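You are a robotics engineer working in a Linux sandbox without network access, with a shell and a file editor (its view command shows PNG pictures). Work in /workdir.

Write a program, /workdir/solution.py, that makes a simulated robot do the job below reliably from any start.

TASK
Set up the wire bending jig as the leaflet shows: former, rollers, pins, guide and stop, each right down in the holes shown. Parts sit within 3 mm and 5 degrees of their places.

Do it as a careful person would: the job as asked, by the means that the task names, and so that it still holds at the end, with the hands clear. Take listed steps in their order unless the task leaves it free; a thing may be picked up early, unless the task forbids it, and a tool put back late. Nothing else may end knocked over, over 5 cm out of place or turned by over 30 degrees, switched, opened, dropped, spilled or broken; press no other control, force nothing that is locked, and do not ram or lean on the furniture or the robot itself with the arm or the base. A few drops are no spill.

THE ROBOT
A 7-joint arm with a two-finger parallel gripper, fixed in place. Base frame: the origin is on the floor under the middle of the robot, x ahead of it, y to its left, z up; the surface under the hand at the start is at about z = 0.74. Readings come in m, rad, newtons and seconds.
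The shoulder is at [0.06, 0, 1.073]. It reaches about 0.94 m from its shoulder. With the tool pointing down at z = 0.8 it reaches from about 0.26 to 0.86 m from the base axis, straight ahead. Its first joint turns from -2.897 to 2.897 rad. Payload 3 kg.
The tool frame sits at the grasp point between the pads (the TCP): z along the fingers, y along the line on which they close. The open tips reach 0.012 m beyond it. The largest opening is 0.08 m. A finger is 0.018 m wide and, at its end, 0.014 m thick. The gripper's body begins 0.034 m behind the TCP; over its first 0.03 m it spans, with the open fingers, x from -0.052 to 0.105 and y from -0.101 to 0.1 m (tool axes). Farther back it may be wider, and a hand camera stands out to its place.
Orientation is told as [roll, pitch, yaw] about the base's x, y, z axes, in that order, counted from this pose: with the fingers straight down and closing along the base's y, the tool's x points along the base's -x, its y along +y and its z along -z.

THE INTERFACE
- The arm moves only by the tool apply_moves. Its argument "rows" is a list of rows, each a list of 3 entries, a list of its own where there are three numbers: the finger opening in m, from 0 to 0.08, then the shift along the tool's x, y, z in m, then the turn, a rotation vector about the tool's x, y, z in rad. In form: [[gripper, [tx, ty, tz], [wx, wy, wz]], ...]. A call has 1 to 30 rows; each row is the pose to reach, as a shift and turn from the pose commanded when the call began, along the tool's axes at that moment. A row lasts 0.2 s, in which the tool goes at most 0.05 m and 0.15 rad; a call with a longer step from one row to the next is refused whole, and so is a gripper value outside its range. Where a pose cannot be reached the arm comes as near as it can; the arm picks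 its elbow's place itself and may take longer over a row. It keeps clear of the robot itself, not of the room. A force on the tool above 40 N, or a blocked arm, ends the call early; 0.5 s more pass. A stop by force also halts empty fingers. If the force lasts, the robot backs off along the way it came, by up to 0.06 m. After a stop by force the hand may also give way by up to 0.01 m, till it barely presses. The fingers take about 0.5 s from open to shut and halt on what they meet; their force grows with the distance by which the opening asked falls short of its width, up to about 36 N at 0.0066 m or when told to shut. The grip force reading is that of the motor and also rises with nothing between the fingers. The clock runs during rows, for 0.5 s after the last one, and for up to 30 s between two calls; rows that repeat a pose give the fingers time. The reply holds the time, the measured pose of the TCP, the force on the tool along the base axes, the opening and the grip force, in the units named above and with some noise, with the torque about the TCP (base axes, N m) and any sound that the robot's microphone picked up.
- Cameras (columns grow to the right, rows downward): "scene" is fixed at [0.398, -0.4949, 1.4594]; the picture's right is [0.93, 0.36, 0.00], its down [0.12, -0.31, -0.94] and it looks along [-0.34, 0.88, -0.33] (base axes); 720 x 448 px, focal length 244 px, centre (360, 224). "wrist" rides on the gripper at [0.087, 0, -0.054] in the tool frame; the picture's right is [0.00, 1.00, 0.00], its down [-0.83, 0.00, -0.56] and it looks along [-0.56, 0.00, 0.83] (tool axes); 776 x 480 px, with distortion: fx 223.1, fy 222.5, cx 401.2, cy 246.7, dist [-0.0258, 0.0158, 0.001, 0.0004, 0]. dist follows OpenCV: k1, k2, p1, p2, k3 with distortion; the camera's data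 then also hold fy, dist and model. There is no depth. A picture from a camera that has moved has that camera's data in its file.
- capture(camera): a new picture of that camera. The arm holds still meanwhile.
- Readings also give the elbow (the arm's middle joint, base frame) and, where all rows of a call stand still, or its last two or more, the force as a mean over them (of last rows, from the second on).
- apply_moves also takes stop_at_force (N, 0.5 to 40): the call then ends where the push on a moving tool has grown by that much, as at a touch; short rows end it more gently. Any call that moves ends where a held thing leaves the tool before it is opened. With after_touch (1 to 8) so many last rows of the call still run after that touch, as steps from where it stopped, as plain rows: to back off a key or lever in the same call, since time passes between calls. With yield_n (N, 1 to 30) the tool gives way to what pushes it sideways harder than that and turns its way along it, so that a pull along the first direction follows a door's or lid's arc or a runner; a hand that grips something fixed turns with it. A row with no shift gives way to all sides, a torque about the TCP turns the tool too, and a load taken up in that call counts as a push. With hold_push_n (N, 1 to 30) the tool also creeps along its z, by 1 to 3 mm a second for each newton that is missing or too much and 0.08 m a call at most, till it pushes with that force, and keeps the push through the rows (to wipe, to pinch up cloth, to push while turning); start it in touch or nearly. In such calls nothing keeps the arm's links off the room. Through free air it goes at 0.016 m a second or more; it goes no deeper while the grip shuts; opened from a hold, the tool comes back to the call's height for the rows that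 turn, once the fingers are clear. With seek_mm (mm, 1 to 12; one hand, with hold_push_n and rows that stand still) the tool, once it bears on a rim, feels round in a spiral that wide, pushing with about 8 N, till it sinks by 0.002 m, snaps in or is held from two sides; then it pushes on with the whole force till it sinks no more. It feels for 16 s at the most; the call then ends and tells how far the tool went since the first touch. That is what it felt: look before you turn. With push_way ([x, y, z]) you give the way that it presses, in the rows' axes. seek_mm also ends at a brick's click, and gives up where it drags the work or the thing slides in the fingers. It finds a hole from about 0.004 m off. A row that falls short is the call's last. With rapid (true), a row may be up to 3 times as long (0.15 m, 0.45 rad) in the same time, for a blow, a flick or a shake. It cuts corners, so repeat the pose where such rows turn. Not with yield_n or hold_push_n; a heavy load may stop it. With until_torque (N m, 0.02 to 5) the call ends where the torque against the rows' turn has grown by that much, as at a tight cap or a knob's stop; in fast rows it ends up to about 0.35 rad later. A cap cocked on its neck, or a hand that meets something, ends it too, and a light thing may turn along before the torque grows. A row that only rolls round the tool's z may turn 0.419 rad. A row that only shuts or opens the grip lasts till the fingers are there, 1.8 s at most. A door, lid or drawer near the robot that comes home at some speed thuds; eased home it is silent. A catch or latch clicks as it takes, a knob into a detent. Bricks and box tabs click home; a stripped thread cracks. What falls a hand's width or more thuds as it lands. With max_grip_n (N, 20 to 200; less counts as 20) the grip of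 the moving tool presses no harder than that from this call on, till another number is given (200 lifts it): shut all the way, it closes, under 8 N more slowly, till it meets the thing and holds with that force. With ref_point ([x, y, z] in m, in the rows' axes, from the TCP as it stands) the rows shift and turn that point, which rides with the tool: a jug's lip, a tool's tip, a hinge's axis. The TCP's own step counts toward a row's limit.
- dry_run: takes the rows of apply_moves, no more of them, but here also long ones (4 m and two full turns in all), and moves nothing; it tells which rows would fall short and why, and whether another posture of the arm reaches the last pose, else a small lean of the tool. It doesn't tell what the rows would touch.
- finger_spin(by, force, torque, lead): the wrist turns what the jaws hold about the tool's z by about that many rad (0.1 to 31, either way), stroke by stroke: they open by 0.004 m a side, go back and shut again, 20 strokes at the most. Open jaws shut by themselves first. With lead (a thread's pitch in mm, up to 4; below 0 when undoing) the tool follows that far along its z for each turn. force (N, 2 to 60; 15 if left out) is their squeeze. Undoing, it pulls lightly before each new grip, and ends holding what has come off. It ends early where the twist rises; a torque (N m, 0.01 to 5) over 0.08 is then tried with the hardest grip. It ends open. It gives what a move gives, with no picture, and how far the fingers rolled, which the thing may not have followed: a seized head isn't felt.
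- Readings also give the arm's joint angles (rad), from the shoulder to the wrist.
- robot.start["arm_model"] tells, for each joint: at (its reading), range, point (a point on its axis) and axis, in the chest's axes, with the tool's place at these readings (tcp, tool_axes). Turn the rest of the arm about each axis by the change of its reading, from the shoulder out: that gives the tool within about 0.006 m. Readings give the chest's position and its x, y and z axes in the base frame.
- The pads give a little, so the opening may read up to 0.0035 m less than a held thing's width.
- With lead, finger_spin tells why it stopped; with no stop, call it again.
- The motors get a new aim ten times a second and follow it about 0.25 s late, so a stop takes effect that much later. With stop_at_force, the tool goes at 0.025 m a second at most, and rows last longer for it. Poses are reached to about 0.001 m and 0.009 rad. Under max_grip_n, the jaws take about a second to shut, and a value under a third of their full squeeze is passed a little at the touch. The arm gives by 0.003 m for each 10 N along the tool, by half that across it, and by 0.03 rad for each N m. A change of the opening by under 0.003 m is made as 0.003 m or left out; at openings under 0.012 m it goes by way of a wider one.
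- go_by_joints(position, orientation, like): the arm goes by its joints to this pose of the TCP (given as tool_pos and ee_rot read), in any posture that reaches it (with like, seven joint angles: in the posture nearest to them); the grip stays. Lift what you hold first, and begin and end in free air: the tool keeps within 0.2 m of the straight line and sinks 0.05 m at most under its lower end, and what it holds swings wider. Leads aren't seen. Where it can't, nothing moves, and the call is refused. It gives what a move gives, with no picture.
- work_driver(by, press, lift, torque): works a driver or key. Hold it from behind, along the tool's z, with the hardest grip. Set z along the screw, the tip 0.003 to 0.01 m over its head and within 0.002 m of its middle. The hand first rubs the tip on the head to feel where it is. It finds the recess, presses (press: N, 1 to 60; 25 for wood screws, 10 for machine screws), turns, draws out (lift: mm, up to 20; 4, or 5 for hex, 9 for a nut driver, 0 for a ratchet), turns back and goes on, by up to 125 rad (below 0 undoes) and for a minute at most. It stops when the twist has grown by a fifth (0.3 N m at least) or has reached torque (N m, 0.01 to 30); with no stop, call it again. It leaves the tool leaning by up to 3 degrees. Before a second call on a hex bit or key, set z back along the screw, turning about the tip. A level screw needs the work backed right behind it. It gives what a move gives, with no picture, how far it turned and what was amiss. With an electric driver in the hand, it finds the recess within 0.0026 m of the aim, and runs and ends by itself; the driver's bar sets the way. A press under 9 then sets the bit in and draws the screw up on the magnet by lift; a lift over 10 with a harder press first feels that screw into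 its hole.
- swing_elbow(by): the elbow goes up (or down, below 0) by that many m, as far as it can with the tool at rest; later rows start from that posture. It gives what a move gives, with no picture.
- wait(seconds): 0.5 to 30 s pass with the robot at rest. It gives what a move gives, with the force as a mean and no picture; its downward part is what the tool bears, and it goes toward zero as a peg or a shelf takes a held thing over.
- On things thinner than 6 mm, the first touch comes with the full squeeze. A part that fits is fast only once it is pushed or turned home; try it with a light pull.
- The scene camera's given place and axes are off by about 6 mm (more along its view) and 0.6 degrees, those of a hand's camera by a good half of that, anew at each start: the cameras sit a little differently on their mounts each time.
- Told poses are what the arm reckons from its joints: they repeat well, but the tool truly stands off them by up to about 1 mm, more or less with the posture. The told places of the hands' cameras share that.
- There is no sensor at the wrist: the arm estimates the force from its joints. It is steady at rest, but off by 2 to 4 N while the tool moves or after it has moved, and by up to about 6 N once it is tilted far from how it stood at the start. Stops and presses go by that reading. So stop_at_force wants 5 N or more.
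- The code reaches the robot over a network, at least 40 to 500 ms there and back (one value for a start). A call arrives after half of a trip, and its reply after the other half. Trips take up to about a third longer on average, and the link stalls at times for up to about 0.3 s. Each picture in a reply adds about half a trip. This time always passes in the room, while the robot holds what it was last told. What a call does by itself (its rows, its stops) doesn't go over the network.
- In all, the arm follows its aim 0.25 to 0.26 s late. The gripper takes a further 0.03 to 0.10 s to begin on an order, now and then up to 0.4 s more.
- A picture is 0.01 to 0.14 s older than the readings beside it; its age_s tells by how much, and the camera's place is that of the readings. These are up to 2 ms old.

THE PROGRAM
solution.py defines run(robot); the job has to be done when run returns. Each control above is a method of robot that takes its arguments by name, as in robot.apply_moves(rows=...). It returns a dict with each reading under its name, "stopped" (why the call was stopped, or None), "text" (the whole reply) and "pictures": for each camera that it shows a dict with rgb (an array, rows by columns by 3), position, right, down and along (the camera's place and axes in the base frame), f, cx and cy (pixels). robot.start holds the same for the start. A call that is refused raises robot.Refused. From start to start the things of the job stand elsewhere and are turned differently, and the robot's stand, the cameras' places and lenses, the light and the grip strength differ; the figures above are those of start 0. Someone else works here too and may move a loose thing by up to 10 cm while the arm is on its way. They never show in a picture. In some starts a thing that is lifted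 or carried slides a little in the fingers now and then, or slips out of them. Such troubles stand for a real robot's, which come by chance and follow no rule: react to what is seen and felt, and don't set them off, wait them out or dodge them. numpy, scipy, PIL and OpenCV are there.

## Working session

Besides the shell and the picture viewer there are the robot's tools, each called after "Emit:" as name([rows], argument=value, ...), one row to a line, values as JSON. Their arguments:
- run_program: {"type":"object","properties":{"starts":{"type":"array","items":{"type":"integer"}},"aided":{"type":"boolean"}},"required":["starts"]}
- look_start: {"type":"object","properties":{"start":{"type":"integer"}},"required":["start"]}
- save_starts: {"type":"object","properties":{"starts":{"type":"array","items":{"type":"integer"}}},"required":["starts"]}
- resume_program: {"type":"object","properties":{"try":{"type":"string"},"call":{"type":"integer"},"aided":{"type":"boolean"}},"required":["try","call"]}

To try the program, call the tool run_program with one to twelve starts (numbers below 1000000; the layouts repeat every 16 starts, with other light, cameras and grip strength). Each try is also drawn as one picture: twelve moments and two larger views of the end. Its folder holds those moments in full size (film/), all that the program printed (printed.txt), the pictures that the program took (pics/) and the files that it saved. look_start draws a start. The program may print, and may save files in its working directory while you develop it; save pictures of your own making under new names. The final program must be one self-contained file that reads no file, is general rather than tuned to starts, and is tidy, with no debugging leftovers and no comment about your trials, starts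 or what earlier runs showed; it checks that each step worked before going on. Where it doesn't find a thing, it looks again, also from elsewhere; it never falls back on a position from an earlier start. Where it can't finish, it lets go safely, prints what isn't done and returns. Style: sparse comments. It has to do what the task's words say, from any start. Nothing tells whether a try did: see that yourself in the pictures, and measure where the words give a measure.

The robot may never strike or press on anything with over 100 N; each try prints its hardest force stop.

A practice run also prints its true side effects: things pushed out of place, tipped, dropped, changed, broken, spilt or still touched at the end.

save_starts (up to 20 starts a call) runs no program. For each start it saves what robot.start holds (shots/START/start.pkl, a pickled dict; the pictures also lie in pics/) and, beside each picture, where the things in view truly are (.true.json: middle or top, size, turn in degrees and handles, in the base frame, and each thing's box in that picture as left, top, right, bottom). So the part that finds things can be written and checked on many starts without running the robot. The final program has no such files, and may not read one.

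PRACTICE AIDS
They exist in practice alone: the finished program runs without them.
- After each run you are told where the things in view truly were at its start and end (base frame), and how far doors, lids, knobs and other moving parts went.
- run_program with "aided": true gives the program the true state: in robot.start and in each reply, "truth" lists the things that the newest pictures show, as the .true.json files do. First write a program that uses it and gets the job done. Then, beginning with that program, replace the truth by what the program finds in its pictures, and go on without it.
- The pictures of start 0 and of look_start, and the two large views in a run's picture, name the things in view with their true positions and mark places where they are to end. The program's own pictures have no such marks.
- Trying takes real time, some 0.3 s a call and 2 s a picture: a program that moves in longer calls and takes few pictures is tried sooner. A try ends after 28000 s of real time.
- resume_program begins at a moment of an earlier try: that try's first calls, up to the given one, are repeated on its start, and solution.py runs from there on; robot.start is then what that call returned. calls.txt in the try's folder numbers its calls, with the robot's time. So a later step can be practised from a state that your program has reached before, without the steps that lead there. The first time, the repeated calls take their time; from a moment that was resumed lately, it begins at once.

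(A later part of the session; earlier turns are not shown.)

```bash
cd /workdir && wc -l dev/src/*.py && cat dev/build.sh && cat dev/src/10_head.py dev/src/60_arm.py
```

```text
   184 dev/src/10_head.py
   137 dev/src/20_view.py
   161 dev/src/30_plate.py
    95 dev/src/40_parts.py
   279 dev/src/45_fit.py
   214 dev/src/50_scene.py
   162 dev/src/60_arm.py
   358 dev/src/70_plan.py
   425 dev/src/80_job.py
  2015 total
#!/bin/bash
# build.sh: development build (with debug); build.sh final: the clean program; build.sh FILE...: with extra files
cd /workdir
cat dev/src/*.py dev/debug.py > dev/sol.py
if [ "$1" = final ]; then cat dev/src/*.py | grep -v '#D$' > solution.py
else cat dev/sol.py "$@" > solution.py; fi
"""Sets up the wire bending jig: former, rollers, pins, guide and stop."""
import collections
import functools
import itertools
import math

import cv2
import numpy as np
from scipy import ndimage
from scipy.optimize import least_squares
from scipy.spatial import cKDTree
from scipy.spatial.transform import Rotation

MM = 0.001
UP = np.array([0.0, 0.0, 1.0])
TOOL_DOWN = np.diag([-1.0, 1.0, -1.0])
AMPLE = 12 * MM


class Retry(Exception):
    """A step did not work out, but the job can go on after a new look."""


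# ---------------------------------------------------------------- geometry

def rot(vector):
    return Rotation.from_rotvec(vector).as_matrix()


def rotvec(matrix):
    return Rotation.from_matrix(matrix).as_rotvec()


def rot_x(angle):
    return rot([angle, 0, 0])


def rot_y(angle):
    return rot([0, angle, 0])


def rot_z(angle):
    return rot([0, 0, angle])


def pose(turn=None, place=None):
    out = np.eye(4)
    if turn is not None:
        out[:3, :3] = turn
    if place is not None:
        out[:3, 3] = place
    return out


def inverse(T):
    return pose(T[:3, :3].T, -T[:3, :3].T @ T[:3, 3])


def moved(T, points):
    return np.asarray(points) @ T[:3, :3].T + T[:3, 3]


def shifted(T, by):
    return pose(T[:3, :3], T[:3, 3] + by)


def between(A, B, share):
    turn = rot(share * rotvec(B[:3, :3] @ A[:3, :3].T))
    return pose(turn @ A[:3, :3], A[:3, 3] + share * (B[:3, 3] - A[:3, 3]))


def apart(A, B):
    return np.linalg.norm(A[:3, 3] - B[:3, 3]), np.linalg.norm(rotvec(A[:3, :3].T @ B[:3, :3]))


def unit(vector):
    return vector / np.maximum(np.linalg.norm(vector, axis=-1, keepdims=True), 1e-12)


def turn_onto(a, b):
    axis = np.cross(a, b)
    if np.linalg.norm(axis) < 1e-9:
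        return np.eye(3) if a @ b > 0 else rot(math.pi * unit(np.cross(a, [0.6, 0.8, 0.01])))
    return rot(unit(axis) * math.atan2(np.linalg.norm(axis), a @ b))


def tilt_of(T):
    return math.acos(np.clip(T[2, 2], -1, 1))


def disc(radius):
    size = 2 * int(radius) + 1
    return cv2.getStructuringElement(cv2.MORPH_ELLIPSE, (size, size))


class Box:
    """A box about a frame's origin. spare is the room that it wants round itself when it moves."""

    def __init__(self, frame, half, spare=0.0):
        self.frame, self.half, self.spare = frame, np.array(half, float), spare

    @property
    def top(self):
        return self.frame[2, 3] + np.abs(self.frame[2, :3]) @ self.half

    def placed(self, T):
        return Box(T @ self.frame, self.half, self.spare)

    def cuts(self, origin, points, grow=0.0):
        """Whether the lines from origin to the points pass through the box."""
        back = inverse(self.frame)
        start = moved(back, origin)
        way = moved(back, points) - start
        way = np.where(np.abs(way) < 1e-12, 1e-12, way)
        a, b = (-self.half - grow - start) / way, (self.half + grow - start) / way
        enter, leave = np.minimum(a, b).max(-1), np.maximum(a, b).min(-1)
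        return (enter < leave) & (leave > 0) & (enter < 1)

    def depth(self, points):
        return (self.half - np.abs(moved(inverse(self.frame), points))).min(-1)

    def holds(self, points, grow=0.0):
        return self.depth(points) >= -grow

    def lies_under(self, points, grow=0.0):
        return (np.abs(moved(inverse(self.frame), points)) <= self.half + grow)[..., :2].all(-1)


def box_between(low, high, frame=None, spare=0.0):
    low, high = np.array(low, float), np.array(high, float)
    return Box((np.eye(4) if frame is None else frame) @ pose(None, (low + high) / 2), (high - low) / 2, spare)


def box_mm(low, high, spare, frame=None):
    return box_between(np.array(low) * MM, np.array(high) * MM, frame, spare * MM)


def box_gaps(relative, half, other_half):
    """Gaps between pairs of boxes by their separating axes; relative is the other's frame in the first's."""
    R, t = relative[:, :3, :3], relative[:, :3, 3]
    A = np.abs(R)
    faces = np.abs(t) - half - np.einsum("nij,nj->ni", A, other_half)
    other_faces = np.abs(np.einsum("nij,ni->nj", R, t)) - other_half - np.einsum("nij,ni->nj", A, half)
    b, c = [1, 2, 0], [2, 0, 1]
    edges = (np.abs(t[:, c, None] * R[:, b] - t[:, b, None] * R[:, c])
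             - half[:, b, None] * A[:, c] - half[:, c, None] * A[:, b]
             - other_half[:, None, b] * A[:, :, c] - other_half[:, None, c] * A[:, :, b])
    edges = np.where(A < 0.999, edges / np.sqrt(np.maximum(1 - R ** 2, 1e-6)), -1)
    return np.max([faces.max(1), other_faces.max(1), edges.max((1, 2))], 0)


def slack(frames, boxes, obstacles):
    """For each frame, the room that the boxes on it have beyond their spare, up to AMPLE."""
    frames = np.reshape(frames, (-1, 4, 4))
    least = np.full(len(frames), AMPLE)
    if not (len(frames) and obstacles):
        return least
    backs = np.array([inverse(box.frame) for box in obstacles])
    halves = np.array([box.half for box in obstacles])
    for box in boxes:
        placed = frames @ box.frame
        middles = np.einsum("oij,nj->noi", backs[:, :3], placed[:, :, 3])
        away = np.linalg.norm(np.maximum(np.abs(middles) - halves, 0), axis=-1)
        k, near = np.nonzero(away < np.linalg.norm(box.half) + box.spare + AMPLE)
        if len(k):
            gaps = box_gaps(backs[near] @ placed[k], halves[near], np.tile(box.half, (len(k), 1)))
            np.minimum.at(least, k, gaps - box.spare)
    return least


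def finger_boxes(opening):
    half = opening / 2 / MM
    right = [box_mm([-9, half, -6], [9, half + 14.5, 12], 1.5),
             box_mm([-10, -3.5, -23], [10, 3.5, 0], 2, pose(rot_x(0.62), np.array([0, half + 11.5, -5]) * MM)),
             box_mm([-10.5, half + 13, -36], [10.5, half + 28, -23], 2.5)]
    return right + [box.placed(pose(rot_z(math.pi))) for box in right]


PALM = [box_mm([-20, -102, -62], [20, 102, -34], 4), box_mm([-30, -102, -115], [30, 102, -62], 4)]
HAND_BODY = PALM + [box_mm([-53, -17, -84], [-20, 17, -45], 4),
                    box_mm([-14, -15, -26], [14, 15, 1], 5, pose(rot_y(-0.597), np.array([84, 0, -54]) * MM)),
                    box_mm([30, -7, -100], [80, 7, -68], 5),
                    box_mm([-44, -92, -160], [44, 44, -112], 6),
                    box_mm([-50, -50, -290], [50, 50, -160], 8)]


# ---------------------------------------------------------------- the arm

WIDEST = 0.08
FELL_SHORT = "the arm fell short"
JOINT_SPARE = np.array([0.1] * 6 + [0.4])
STRAIGHT_ELBOW = 0.5
FOREARM = ([box_mm([-52, -58, -30], [52, 125, 30], 8, pose(rot_y(k * math.pi / 3))) for k in range(3)]
           + [box_mm([-57, -33, -380], [57, 33, 0], 8, pose(rot_z(k * math.pi / 3))) for k in range(3)]
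           + [box_mm([-45, 0, -200], [45, 120, 0], 8)])


class Chain:
    """The arm's kinematics, for many postures at once."""

    def __init__(self, start):
        model = start["arm_model"]
        chest = pose(np.array(start["chest axes"], float).T, start["chest position"])
        self.at, self.points = np.array(model["at"], float), moved(chest, model["point"])
        self.axes = unit(np.array(model["axis"], float) @ chest[:3, :3].T)
        self.low, self.high = np.array(model["range"], float).T
        self.tool = chest @ pose(Rotation.from_matrix(np.array(model["tool_axes"]).T).as_matrix(), model["tcp"])

    def forward(self, joints):
        """The tool's poses and each joint's point and axis."""
        T = np.tile(np.eye(4), (len(joints), 1, 1))
        points, axes = [], []
        for point, axis, angles in zip(self.points, self.axes, (joints - self.at).T):
            points.append(T[:, :3, :3] @ point + T[:, :3, 3])
            axes.append(T[:, :3, :3] @ axis)
            step = np.tile(np.eye(4), (len(joints), 1, 1))
            step[:, :3, :3] = rot(angles[:, None] * axis)
            step[:, :3, 3] = point - step[:, :3, :3] @ point
            T = T @ step
        return T @ self.tool, np.stack(points, 1), np.stack(axes, 1)

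    def solve(self, targets, seed=None, rounds=40):
        """Postures with the elbow up that reach the poses, and whether they do."""
        targets = np.reshape(targets, (-1, 4, 4))
        joints = np.zeros((len(targets), 7)) + ([0, 0.5, 0, 1.8, 0, 0.85, 0] if seed is None else seed)
        if seed is None:
            joints[:, 0] = np.arctan2(targets[:, 1, 3], targets[:, 0, 3])
            rest = Rotation.from_matrix(self.forward(joints)[0][:, :3, :3].transpose(0, 2, 1) @ targets[:, :3, :3])
            middle = (self.low[6] + self.high[6]) / 2
            twist = 2 * np.arctan2(*rest.as_quat()[:, 2:].T)
            joints[:, 6] = (twist - middle + math.pi) % (2 * math.pi) - math.pi + middle
        low, high = self.low + JOINT_SPARE, self.high - JOINT_SPARE
        low[3] = STRAIGHT_ELBOW
        for _ in range(rounds):
            joints = np.clip(joints, low, high)
            tools, points, axes = self.forward(joints)
            miss = np.hstack([targets[:, :3, 3] - tools[:, :3, 3],
                              0.3 * rotvec(targets[:, :3, :3] @ tools[:, :3, :3].transpose(0, 2, 1))])
            reached = np.linalg.norm(miss, axis=1) < 0.5 * MM
            if reached.all():
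                break
            pull = np.concatenate([np.cross(axes, tools[:, None, :3, 3] - points), 0.3 * axes], -1)
            drift = (pull @ miss[..., None])[..., 0]
            pull *= ~((joints <= low) & (drift < 0) | (joints >= high) & (drift > 0))[..., None]
            damping = (2e-5 + 0.3 * (miss ** 2).sum(1))[:, None, None] * np.eye(6)
            step = pull @ np.linalg.solve(pull.transpose(0, 2, 1) @ pull + damping, miss[..., None])
            joints = joints + step[..., 0]
        return np.clip(joints, low, high), reached & (np.abs(joints[:, 2]) < 1.5)

    def wrists(self, joints):
        """Frames at the sixth joint, with z along the forearm and y along that joint's axis."""
        _, points, axes = self.forward(joints)
        frames = np.tile(np.eye(4), (len(joints), 1, 1))
        frames[:, :3] = np.stack([np.cross(axes[:, 5], axes[:, 4]), axes[:, 5], axes[:, 4], points[:, 5]], -1)
        return frames


def tool_of(reading):
    return pose(Rotation.from_euler("xyz", reading["ee_rot"]).as_matrix() @ TOOL_DOWN, reading["tool_pos"])


def line(A, B, step=30 * MM, turn=0.11):
    """The poses after A on the straight way to B."""
    distance, angle = apart(A, B)
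    count = max(1, math.ceil(max(distance / step, angle / turn)))
    return [between(A, B, k / count) for k in range(1, count + 1)]


def thinned(start, poses, step):
    """Leaves out the poses that rows of that length can skip."""
    kept = [start]
    for here, after in zip(poses, poses[1:]):
        if np.greater(apart(kept[-1], after), (step, 0.13)).any():
            kept.append(here)
    return kept[1:] + poses[-1:]


class Arm:
    """Moves the arm and keeps track of the pose that it was last told."""

    def __init__(self, robot):
        self.robot, self.chain = robot, Chain(robot.start)
        self.reading = robot.start
        self.aim, self.opening = self.tool, float(np.clip(self.width, 0, WIDEST))
        self.mount = Mount(inverse(self.tool) @ camera_frame(robot.start["pictures"]["wrist"]))

    @property
    def tool(self):
        return tool_of(self.reading)

    @property
    def width(self):
        return self.reading["grip_width"]

    @property
    def joints(self):
        return np.array(self.reading["joint angles"], float)

    def rows(self, poses):
        steps = [inverse(self.aim) @ T for T in poses]
        return [[self.opening, step[:3, 3].tolist(), rotvec(step[:3, :3]).tolist()] for step in steps]

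    def follow(self, poses, opening=None, **options):
        """Goes through the poses and comes to rest. Gives the reason if the arm stopped on the way, else None."""
        if opening is not None:
            self.opening = float(min(opening, WIDEST))
        for first in range(0, len(poses), 29):
            batch = list(poses[first:first + 29])
            self.reading = self.robot.apply_moves(rows=self.rows(batch + batch[-1:]), **options)
            self.aim = batch[-1]
            if not self.reading["stopped"] and self.lags(2.5 * MM, 0.02):
                dbg('   lag', apart(self.aim, self.tool), self.joints, self.reading['text'][:200].replace('\n', ' '))  #D
                self.reading = self.robot.wait(seconds=1.0)
            reason = self.reading["stopped"] or (FELL_SHORT if self.lags(6 * MM, 0.06) else None)
            if reason or self.lags(2.5 * MM, 0.02):
                dbg('   off', apart(self.aim, self.tool), reason and reason[:40])  #D
                self.aim = self.tool
            if reason:
                return reason
        return None

    def lags(self, distance, angle):
        return np.greater(apart(self.aim, self.tool), (distance, angle)).any()

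    def go(self, T, step=30 * MM, **options):
        return self.follow(line(self.aim, T, step), **options)

    def shift(self, by, step=10 * MM, **options):
        return self.go(shifted(self.aim, by), step, **options)

    def trim(self, T):
        """Makes up for what the tool lags behind its aim, so that it stands at T."""
        tool = self.tool
        lag = rot(0.5 * rotvec(self.aim[:3, :3] @ tool[:3, :3].T))
        return self.go(pose(lag @ T[:3, :3], T[:3, 3] + self.aim[:3, 3] - tool[:3, 3]), 5 * MM)

    def grip(self, opening):
        return self.follow([self.aim] * 3, opening)

    def raise_elbow(self):
        """The elbow drifts sideways as the tool moves, and the plans count on its being up."""
        if abs(self.joints[2]) > 0.35:
            self.reading = self.robot.swing_elbow(by=0.3)

    def look(self):
        return View(self.robot.capture(camera="wrist")["pictures"]["wrist"], self.mount, self.width)
```

```bash
cd /workdir && cat dev/src/70_plan.py
```

```text
# ---------------------------------------------------------------- planning grips and ways

BACK_OFF = 40 * MM
PAD_MIDDLE = 3 * MM
PICK_PLAY = 12 * MM
RELEASE_PLAY = 8 * MM
REGRIP_COST = 1.2

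# Where the pads take a part (mm): x, height, the height they must stay above, the axis they shut along, width.
# Those with no such floor are for a part that lies with its pegs up.
Handle = collections.namedtuple("Handle", "x height floor axis width cost")
BLOCK_HANDLES = [Handle(0, 18, 0, "y", 19.2, 0), Handle(0, 18, 0, "x", 43.4, 0.05), Handle(0, 24, 0, "x", 43.4, 0.2),
                 Handle(12.5, 18, 0, "y", 19.2, 0.4), Handle(-12.5, 18, 0, "y", 19.2, 0.4),
                 Handle(0, 10, None, "x", 43.4, 0.3), Handle(0, 10, None, "y", 19.2, 0.3),
                 Handle(12.5, 7, -14, "z", 42.3, 1), Handle(-12.5, 7, -14, "z", 42.3, 1)]
HANDLES = {FORMER: [Handle(0, 24, 12.6, "round", 21.6, 0), Handle(5, 8, 0, "y", 64.6, 0.5),
                    Handle(-4.3, 8, 0, "x", 52.3, 0.8), Handle(5, 5, None, "y", 64.6, 0.5),
                    Handle(-4.3, 5, None, "x", 52.3, 0.8)],
           ROLLER: [Handle(0, 10, 0, "round", 30.6, 0), Handle(0, 25, 14.4, "round", 15.7, 0.1),
                    Handle(0, 7, None, "round", 30.6, 0.3), Handle(0, 10.4, -14, "z", 47.7, 1)],
           PIN: [Handle(0, 17, 0, "round", 14.6, 0), Handle(0, 25, 0, "round", 14.6, 0.1),
                 Handle(0, 10, None, "round", 14.6, 0.3), Handle(0, 10, -14, "z", 47.8, 1)],
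           GUIDE: BLOCK_HANDLES, STOP: BLOCK_HANDLES}
SEAT = box_mm([-300, -300, -200], [300, 300, -0.5], 0)

# How a part may be left on the bench when it cannot go into holes at once, the best first: degrees about its x and y.
BLOCK_RESTS = [(0, 0), (90, 0), (0, 90), (70, 0), (110, 0), (0, 105)]
RESTS = {FORMER: [(0, 0), (25, 0), (-25, 0), (55, 0), (-55, 0), (0, -45), (0, 90), (90, 0), (-90, 0), (0, -90)],
         ROLLER: [(0, 0), (0, 90), (0, 110)], PIN: [(0, 0), (0, 90), (0, 65), (0, 115)],
         GUIDE: BLOCK_RESTS, STOP: BLOCK_RESTS}


def backed(tools, distance):
    return tools @ pose(None, [0, 0, -distance])


def hand_boxes(opening):
    return finger_boxes(min(opening, WIDEST)) + HAND_BODY


def handle_turns(kind, handle):
    """The turns that bring the y axis onto the lines along which the fingers may shut."""
    if handle.axis == "z":
        return [rot_z(math.pi / 2) @ rot_x(sign * math.pi / 2) for sign in (1, -1)]
    angles = {"round": range(0, 360, 15), "y": (0, 180), "x": (90, 270)}[handle.axis]
    return [rot_z(math.radians(angle)) for angle in (angles if kind.symmetry == "none" else angles[:1])]


@functools.lru_cache(None)
def grips_of(kind):
    """Poses of the tool in the part's frame, their handles and their costs."""
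    frames, handles, costs = [], [], []
    for handle in HANDLES[kind]:
        some = []
        pitches = range(100, 261, 10) if handle.floor is None else range(-90, 91, 5)
        for turn, pitch in itertools.product(handle_turns(kind, handle), np.radians(pitches)):
            side = math.sin(pitch)
            corner = 9 * (abs(math.cos(pitch)) + abs(side))
            height = handle.height if handle.floor is None else max(handle.height, handle.floor + 2.5 + corner)
            middle = pose(turn, [handle.x * MM, 0, height * MM])
            for overhang, extra in ((corner, 0), (7.5, 0.15), (5, 0.35))[:3 if abs(side) > 0.3 else 1]:
                pads = pose(rot_y(pitch) @ TOOL_DOWN, [np.sign(side) * (corner - overhang) * MM, 0, 0])
                some.append((middle @ backed(pads, PAD_MIDDLE), handle.cost + extra))
        room = slack([frame for frame, _ in some], hand_boxes((handle.width + 10) * MM), kind.boxes)
        for frame, cost in itertools.compress(some, room > 0):
            frames.append(frame)
            handles.append(handle)
            costs.append(cost)
    return np.array(frames), handles, np.array(costs)


def squared(hold, handle):
    """The part's pose in the tool after the shutting fingers have turned and centred it."""
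    if handle.axis is None:
        return hold
    closing = hold[1, :3]
    normal = unit(closing * [1, 1, 0]) if handle.axis == "round" else np.eye(3)["xyz".index(handle.axis)]
    turn = hold[:3, :3] @ turn_onto(normal * np.sign(normal @ closing), closing)
    pads = moved(inverse(hold), PAD_MIDDLE * UP)
    middle = pads - normal * (normal @ (pads - np.array([handle.x, 0, handle.height]) * MM))
    return pose(turn, moved(hold, middle) * [1, 0, 1] - turn @ middle)


def twisted(kind, T, pick, twist):
    """The pick with the tool turned by twist, or None if the fingers would not then shut well on the part."""
    tool, handle = pick.tool @ pose(twist), pick.handle
    x, y, z = moved(inverse(tool) @ T, kind.skin).T
    y = y[(np.abs(x) < 10 * MM) & (z < 13 * MM)]
    if not len(y) or np.ptp(y) > min((handle.width + 20) * MM, WIDEST - PICK_PLAY):
        return None
    tool = tool @ pose(None, [0, (y.min() + y.max()) / 2, 0])
    hold = squared(inverse(tool) @ T, handle)
    askew = apart(hold, inverse(tool) @ T)[1]
    pads = moved(inverse(hold), PAD_MIDDLE * UP) / MM
    cost = handle.cost + 4 * askew ** 2 + 0.006 * ((abs(pads[0]) - abs(handle.x)) ** 2 + pads[1] ** 2)
    return Pick(cost, tool, 2 * round((np.ptp(y) + PICK_PLAY) / 2, 3), hold, handle) if askew < 0.5 else None


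def viewpoint(camera, target, distance, yaw, pitch, up):
    """The tool's pose that puts the target that far from the camera, up rad above the picture's middle."""
    turn = rot_z(yaw) @ rot_y(pitch) @ TOOL_DOWN
    return pose(turn, target - turn @ (camera[:3, 3] + distance * rot_y(up) @ camera[:3, 2]))


def lean_cost(ups):
    """ups are the upward direction in the axes of each tool pose."""
    lean, slope = np.arccos(np.clip(-ups[..., 2], -1, 1)), np.abs(ups[..., 1])
    return np.where((lean < 1.4) & (slope < 0.55), 0.5 * lean ** 2 + 0.1 * lean + 2 * slope, np.inf)


# A way to take a part, and one to leave it: its pose then, and whether that is in holes.
Pick = collections.namedtuple("Pick", "cost tool opening hold handle")
Transfer = collections.namedtuple("Transfer", "cost pick goal seats")


class Planner:
    def __init__(self, chain, scene, others, chance):
        self.chain, self.scene, self.others, self.chance = chain, scene, others, chance
        self.obstacles = ([scene.bench, scene.wall] + scene.blockers + scene.trays + scene.things
                          + [box for part in others for box in part.boxes])

    def postures(self, tools, seed=None, overlap=0.0):
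        """The postures for the poses and what they cost: infinite where out of reach or not clear."""
        joints, reached = self.chain.solve(tools, seed)
        room = slack(self.chain.wrists(joints), FOREARM, self.obstacles)
        cost = (0.8 * ramp(joints[:, 3], 0.95, 0.5) + 0.3 * np.abs(joints[:, 2]) + 0.3 * (1 - room / AMPLE) ** 2
                + 0.03 * np.abs(joints[:, 6]))
        return joints, np.where(reached & (room >= -overlap), cost, np.inf)

    def rate(self, tools, openings, overlap=0.0):
        """What it costs to come to these poses and to leave them along the fingers."""
        cost = lean_cost(tools[:, 2])
        for opening in np.unique(openings):
            k = np.flatnonzero((openings == opening) & np.isfinite(cost))
            for distance, weight in ((0, 0.3), (BACK_OFF / 2, 0.3), (BACK_OFF, 0.1)):
                room = slack(backed(tools[k], distance), hand_boxes(opening), self.obstacles)
                cost[k] += np.where(room >= -overlap, weight * (1 - room / AMPLE) ** 2, np.inf)
                k = k[room >= -overlap]
        k = np.flatnonzero(np.isfinite(cost))
        if len(k):
            joints, posture = self.postures(tools[k], overlap=overlap)
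            cost[k] += posture
            for near in (backed(tools[k], BACK_OFF), pose(None, BACK_OFF * UP) @ tools[k]):
                cost[k[~self.chain.solve(near, joints, 12)[1]]] = np.inf
        return cost

    def cheapest(self, kind, places, picks, seats, extra=0.0, limit=np.inf):
        """The best transfer by one of the picks to one of the places, if there is one that costs less than limit."""
        if not (len(places) and picks):
            return None
        goals = np.array([kind.alike(place) for place in places]).reshape(-1, 4, 4)
        frames = np.array([inverse(pick.hold) for pick in picks])
        costs = np.array([pick.cost + extra for pick in picks])
        openings = np.array([pick.handle.width * MM + RELEASE_PLAY for pick in picks])
        bounds = lean_cost(goals[:, 2, :3] @ frames[:, :3, :3]).T + costs
        order, best = np.argsort(bounds, axis=None)[:np.isfinite(bounds).sum()], None
        for first in range(0, len(order), 400):
            goal, grip = np.unravel_index(order[first:first + 400], bounds.shape)
            if bounds[goal[0], grip[0]] >= limit:
                break
            rated = self.rate(goals[goal] @ frames[grip], openings[grip]) + costs[grip]
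            k = rated.argmin()
            if rated[k] < limit:
                limit, best = rated[k], Transfer(rated[k], picks[grip[k]], goals[goal[k]], seats)
        return best

    def vacant(self, kind, goals, spare):
        boxes = [box for part in self.others for box in part.boxes] + self.scene.things + self.scene.leaflets
        return np.array(goals)[slack(goals, kind.boxes, boxes) > spare]

    def spare_holes(self, kind):
        """Free seats along the plate's rim, where a part can be stood up and taken anew."""
        goals = []
        for hole, turn in itertools.product(HOLES, range(0, 360, 360 if kind.symmetry == "round" else 90)):
            T = pose(rot_z(math.radians(turn)), hole) @ pose(None, -kind.pegs[0])
            pegs = moved(T, kind.pegs)
            on_plate = (np.abs(pegs[:, :2]) < [4.5 * PITCH, 2.5 * PITCH]).all()
            if on_plate and (np.abs(T[:2, 3]) > [3.2 * PITCH, 1.2 * PITCH]).any():
                goals.append(self.scene.plate @ T)
        return self.vacant(kind, goals, 3 * MM)

    def spare_bench(self, kind, rest):
        """Poses on the open bench with the part tilted as rest."""
        grid = self.scene.grid
        free = self.scene.bare.copy()
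        for part in self.others:
            free &= np.linalg.norm(grid - part.centre, axis=-1) > part.kind.radius
        room = np.minimum(ndimage.distance_transform_edt(np.pad(free, 1))[1:-1, 1:-1] * CELL, 0.11)
        worth = room - 0.2 * np.abs(np.hypot(grid[..., 0], grid[..., 1]) - 0.55)
        worth -= 0.05 * np.linalg.norm(grid - self.scene.plate[:3, 3] - [0, 0.15, 0], axis=-1)
        goals = []
        for _ in range(3):
            spot = grid.reshape(-1, 3)[worth.argmax()]
            worth[np.linalg.norm(grid - spot, axis=-1) < 0.1] = -1
            for turn in range(0, 360, 360 if kind.symmetry == "round" and rest[2, 2] > 0.99 else 30):
                R = rot_z(math.radians(turn)) @ rest
                place = spot - R @ kind.middle
                goals.append(pose(R, [*place[:2], self.scene.level - (kind.corners @ R.T)[:, 2].min()]))
        return self.vacant(kind, goals, 0.9 * AMPLE)

    def picks(self, kind, T):
        """The grips that lie square on the part and can be reached."""
        frames, handles, costs = grips_of(kind)
        widths = np.array([handle.width for handle in handles]) * MM
        if kind.symmetry == "round":
            T = pose(rot_z(math.atan2(T[1, 2], T[0, 2])) @ rot_y(tilt_of(T)), T[:3, 3])
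        poses = np.array(kind.alike(T))
        rated = np.full((len(poses), len(frames)), np.inf)
        openings = np.zeros_like(rated)
        for play, extra in ((PICK_PLAY, 0), (7 * MM, 0.6)):
            which, grip = np.nonzero(np.isinf(rated))
            openings[which, grip] = widths[grip] + play
            rated[which, grip] = self.rate(poses[which] @ frames[grip], openings[which, grip]) + costs[grip] + extra
        return [Pick(rated[which, k], poses[which] @ frames[k], openings[which, k], inverse(frames[k]), handles[k])
                for k, which in enumerate(rated.argmin(0)) if np.isfinite(rated[which, k])]

    def ranked(self, kind, T, picks, overlap=0.0):
        """Those picks that can be reached without touching the part at T, the cheapest first."""
        rated = self.rate(np.reshape([pick.tool for pick in picks], (-1, 4, 4)),
                          np.array([pick.opening for pick in picks]), overlap) + [pick.cost for pick in picks]
        for k in np.argsort(rated)[:np.isfinite(rated).sum()]:
            if slack(inverse(T) @ picks[k].tool, hand_boxes(picks[k].opening), kind.boxes)[0] > 0:
                yield picks[k]._replace(cost=rated[k])

    def askew_picks(self, kind, T):
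        """For a part in a tight place: grips that are twisted at random, and bred for the room that they leave."""
        pool = [Pick(cost, alike @ frame, 0, inverse(frame), handle)
                for alike in kind.alike(T) for frame, handle, cost in zip(*grips_of(kind))]
        for spread, overlap in ((0.25, 30 * MM), (0.15, 15 * MM), (0.08, 6 * MM), (0.04, 0)):
            twists = rot(self.chance.normal(0, spread, (2500, 3)))
            brood = [twisted(kind, T, pool[self.chance.integers(len(pool))], twist) for twist in twists]
            seatable = (pick for pick in self.ranked(kind, T, [pick for pick in brood if pick], overlap)
                        if slack(inverse(pick.hold), hand_boxes(pick.handle.width * MM + RELEASE_PLAY),
                                 kind.boxes + [SEAT])[0] > 0)
            pool = list(itertools.islice(seatable, 40))
            if not pool:
                break
        return pool

    def pinches(self, kind, T):
        """For a part that no handle can be got at: any two opposite spots, to lift it out to the open bench."""
        points, found = moved(T, kind.skin), []
        angles = self.chance.uniform([-0.4, -1.2, -math.pi], [0.4, 1.2, math.pi], (20000, 3))
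        turns = Rotation.from_euler("xyz", angles).as_matrix() @ TOOL_DOWN
        for turn, spot in zip(turns, self.chance.choice(points, len(turns))):
            local = (points - spot) @ turn
            local = local[(np.abs(local[:, ::2]) < 10 * MM).all(1)]
            sides = np.array([local[:, 1].min(), local[:, 1].max()])
            touches = np.array([local[np.abs(local[:, 1] - side) < MM, ::2].mean(0) for side in sides])
            width = 2 * round(np.ptp(sides) / 2, 3)
            holds = np.abs(touches).max() < 6.5 * MM and np.linalg.norm(touches[0] - touches[1]) < 0.35 * width
            if holds and 11 * MM < width <= WIDEST - RELEASE_PLAY:
                tool = pose(turn, spot + turn @ [0, sides.mean(), -PAD_MIDDLE])
                hold = inverse(tool) @ T
                lever = np.linalg.norm(moved(hold, kind.middle)[::2])
                found.append(Pick(30 * lever, tool, width + RELEASE_PLAY, hold, Handle(0, 0, 0, None, width / MM, 0)))
        return list(itertools.islice(self.ranked(kind, T, found), 40))

    def stages(self, kind, seat, lying):
        """Where a part may be left, the best first: further grips, whether in holes, and the places."""
        if seat is not None:
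            yield 0, True, self.vacant(kind, [seat], -3 * MM)
            yield 1, True, self.spare_holes(kind)
        for k, rest in enumerate(RESTS[kind]):
            yield 3.5 + 0.3 * k if k else 1.7, False, self.spare_bench(kind, rot(np.radians([*rest, 0])))
        yield 7, False, self.spare_bench(kind, lying[:3, :3])

    def regrips_from(self, kind, T, stages):
        """The grips still needed by way of the first of these stages that can be reached from T."""
        if not stages:
            return 0
        picks = self.picks(kind, T)
        return next((1 + regrips for regrips, places in stages if self.cheapest(kind, places, picks, True)), np.inf)

    def transfer(self, kind, picks, seat, regrip_cost=REGRIP_COST):
        """The best way to the seat, or to a place from which the part can be brought nearer to it; else None."""
        best, least, better = None, np.inf, []
        for regrips, seats, places in self.stages(kind, seat, picks[0].tool @ picks[0].hold) if picks else []:
            if regrips * regrip_cost + min(pick.cost for pick in picks) >= least:
                break
            left = places
            for _ in range(6):
                way = self.cheapest(kind, left, picks, seats, regrips * regrip_cost, least)
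                detour = max(self.regrips_from(kind, way.goal, better) - regrips, 0) * regrip_cost if way else 0
                if way and way.cost + detour < least:
                    best, least = way, way.cost + detour
                if not detour:
                    break
                left = [place for place in left if max(apart(kind.nearest_alike(place, way.goal), way.goal)) > MM]
            better.append((regrips, places))
        return best

    def viewpoints(self, point, camera, joints, count=3):
        """Clear poses from which the camera sees that point near by and from different sides."""
        radial = math.atan2(point[1], point[0]) + self.chance.uniform(-0.17, 0.17)
        choices = itertools.product((0.15, 0.2, 0.26), np.radians(np.arange(-120, 121, 20)), (0.25, 0, -0.3, -0.6))
        tools = np.array([viewpoint(camera, point, away, radial + yaw, pitch, 0.15) for away, yaw, pitch in choices])
        tools = tools[slack(tools, hand_boxes(WIDEST), self.obstacles) >= AMPLE]
        postures, cost = self.postures(tools)
        cost += lean_cost(tools[:, 2])
        eyes = (tools @ camera)[:, :3, 3]
        around = point + 12 * MM * np.vstack([np.eye(3), -np.eye(3)])
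        hiding = [box for box in self.obstacles if not box.holds(point, 2 * MM)]
        seen = np.array([1 - np.any([box.cuts(eye, around) for box in hiding], 0).mean() for eye in eyes])
        worth = (seen + 0.1) / np.linalg.norm(eyes - point, axis=1) ** 1.5 / (1 + cost)
        ways, chosen = unit(eyes - point), []
        novelty = np.full(len(tools), 0.6)
        for _ in range(min(count, np.count_nonzero(worth))):
            chosen.append((worth * novelty).argmax())
            novelty = np.minimum(novelty, np.linalg.norm(ways - ways[chosen[-1]], axis=1))
        return tools[list(min(itertools.permutations(chosen),
                              key=lambda order: np.abs(np.diff([joints, *postures[list(order)]], axis=0)).sum()))]

    def route(self, start, joints, goal, boxes):
        """A clear way from start to goal, if need be through an easy pose over one of them; else None."""
        way = self.leg(start, joints, goal, boxes)
        for rise, end in itertools.product((0.18, 0.3), (start, goal)) if way is None else []:
            turn = rot_z(math.atan2(end[1, 3], end[0, 3]))
            easy = pose(turn @ TOOL_DOWN, turn @ [0.58, 0, self.scene.level + rise])
            there = self.leg(start, joints, easy, boxes)
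            onward = there and self.leg(easy, self.chain.solve(easy)[0][0], goal, boxes)
            if onward:
                return there + onward
        return way

    def leg(self, start, joints, goal, boxes):
        """Poses from start to goal along which the boxes on the tool, and the forearm, keep clear."""
        ends = np.array([joints, self.chain.solve(goal, rounds=80)[0][0]])
        need = min(0.7 * AMPLE, *slack([start, goal], boxes, self.obstacles)) - 0.5 * MM
        a, b = start[:3, 3], goal[:3, 3]
        ways = [([a, b], 0)]
        for rise, retreat in itertools.product((0, 0.04, 0.09, 0.16, 0.24), (0, 0.06, 0.14, 0.24)):
            height = max(a[2], b[2]) + rise
            vias = [np.append(end - unit(end) * np.clip(np.linalg.norm(end) - 0.45, 0, retreat), height)
                    for end in (a[:2], b[:2])]
            ways.append(([a, *vias, b], 1))
        best, most = None, -np.inf
        for corners, turning in sorted(ways, key=lambda way: np.linalg.norm(np.diff(way[0], axis=0), axis=1).sum()):
            places, shares_turned = [a], [0.0]
            for k, (here, there) in enumerate(zip(corners, corners[1:])):
                turns = np.abs(ends[1] - ends[0]).max() + apart(start, goal)[1] if k == turning else 0
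                steps = math.ceil(max(np.linalg.norm(there - here) / (15 * MM), turns / 0.09, 1))
                places += list(np.linspace(here, there, steps + 1)[1:])
                shares_turned += list(np.linspace(k > turning, k >= turning, steps + 1)[1:])
            share = np.array(shares_turned)[:, None]
            seeds = ends[0] + share * (ends[1] - ends[0])
            tools = self.chain.forward(seeds)[0]
            errors = [rotvec(T[:3, :3] @ tool[:3, :3].T) for T, tool in ((start, tools[0]), (goal, tools[-1]))]
            tools[:, :3, :3] = rot((1 - share) * errors[0] + share * errors[1]) @ tools[:, :3, :3]
            tools[:, :3, 3] = places
            room = slack(tools, boxes, self.obstacles).min()
            if room > most and np.isfinite(self.postures(tools[2:], seeds[2:])[1]).all():
                best, most = list(tools[1:]), room
                if room >= need:
                    break
        return best if most >= min(need, 0) else None
```

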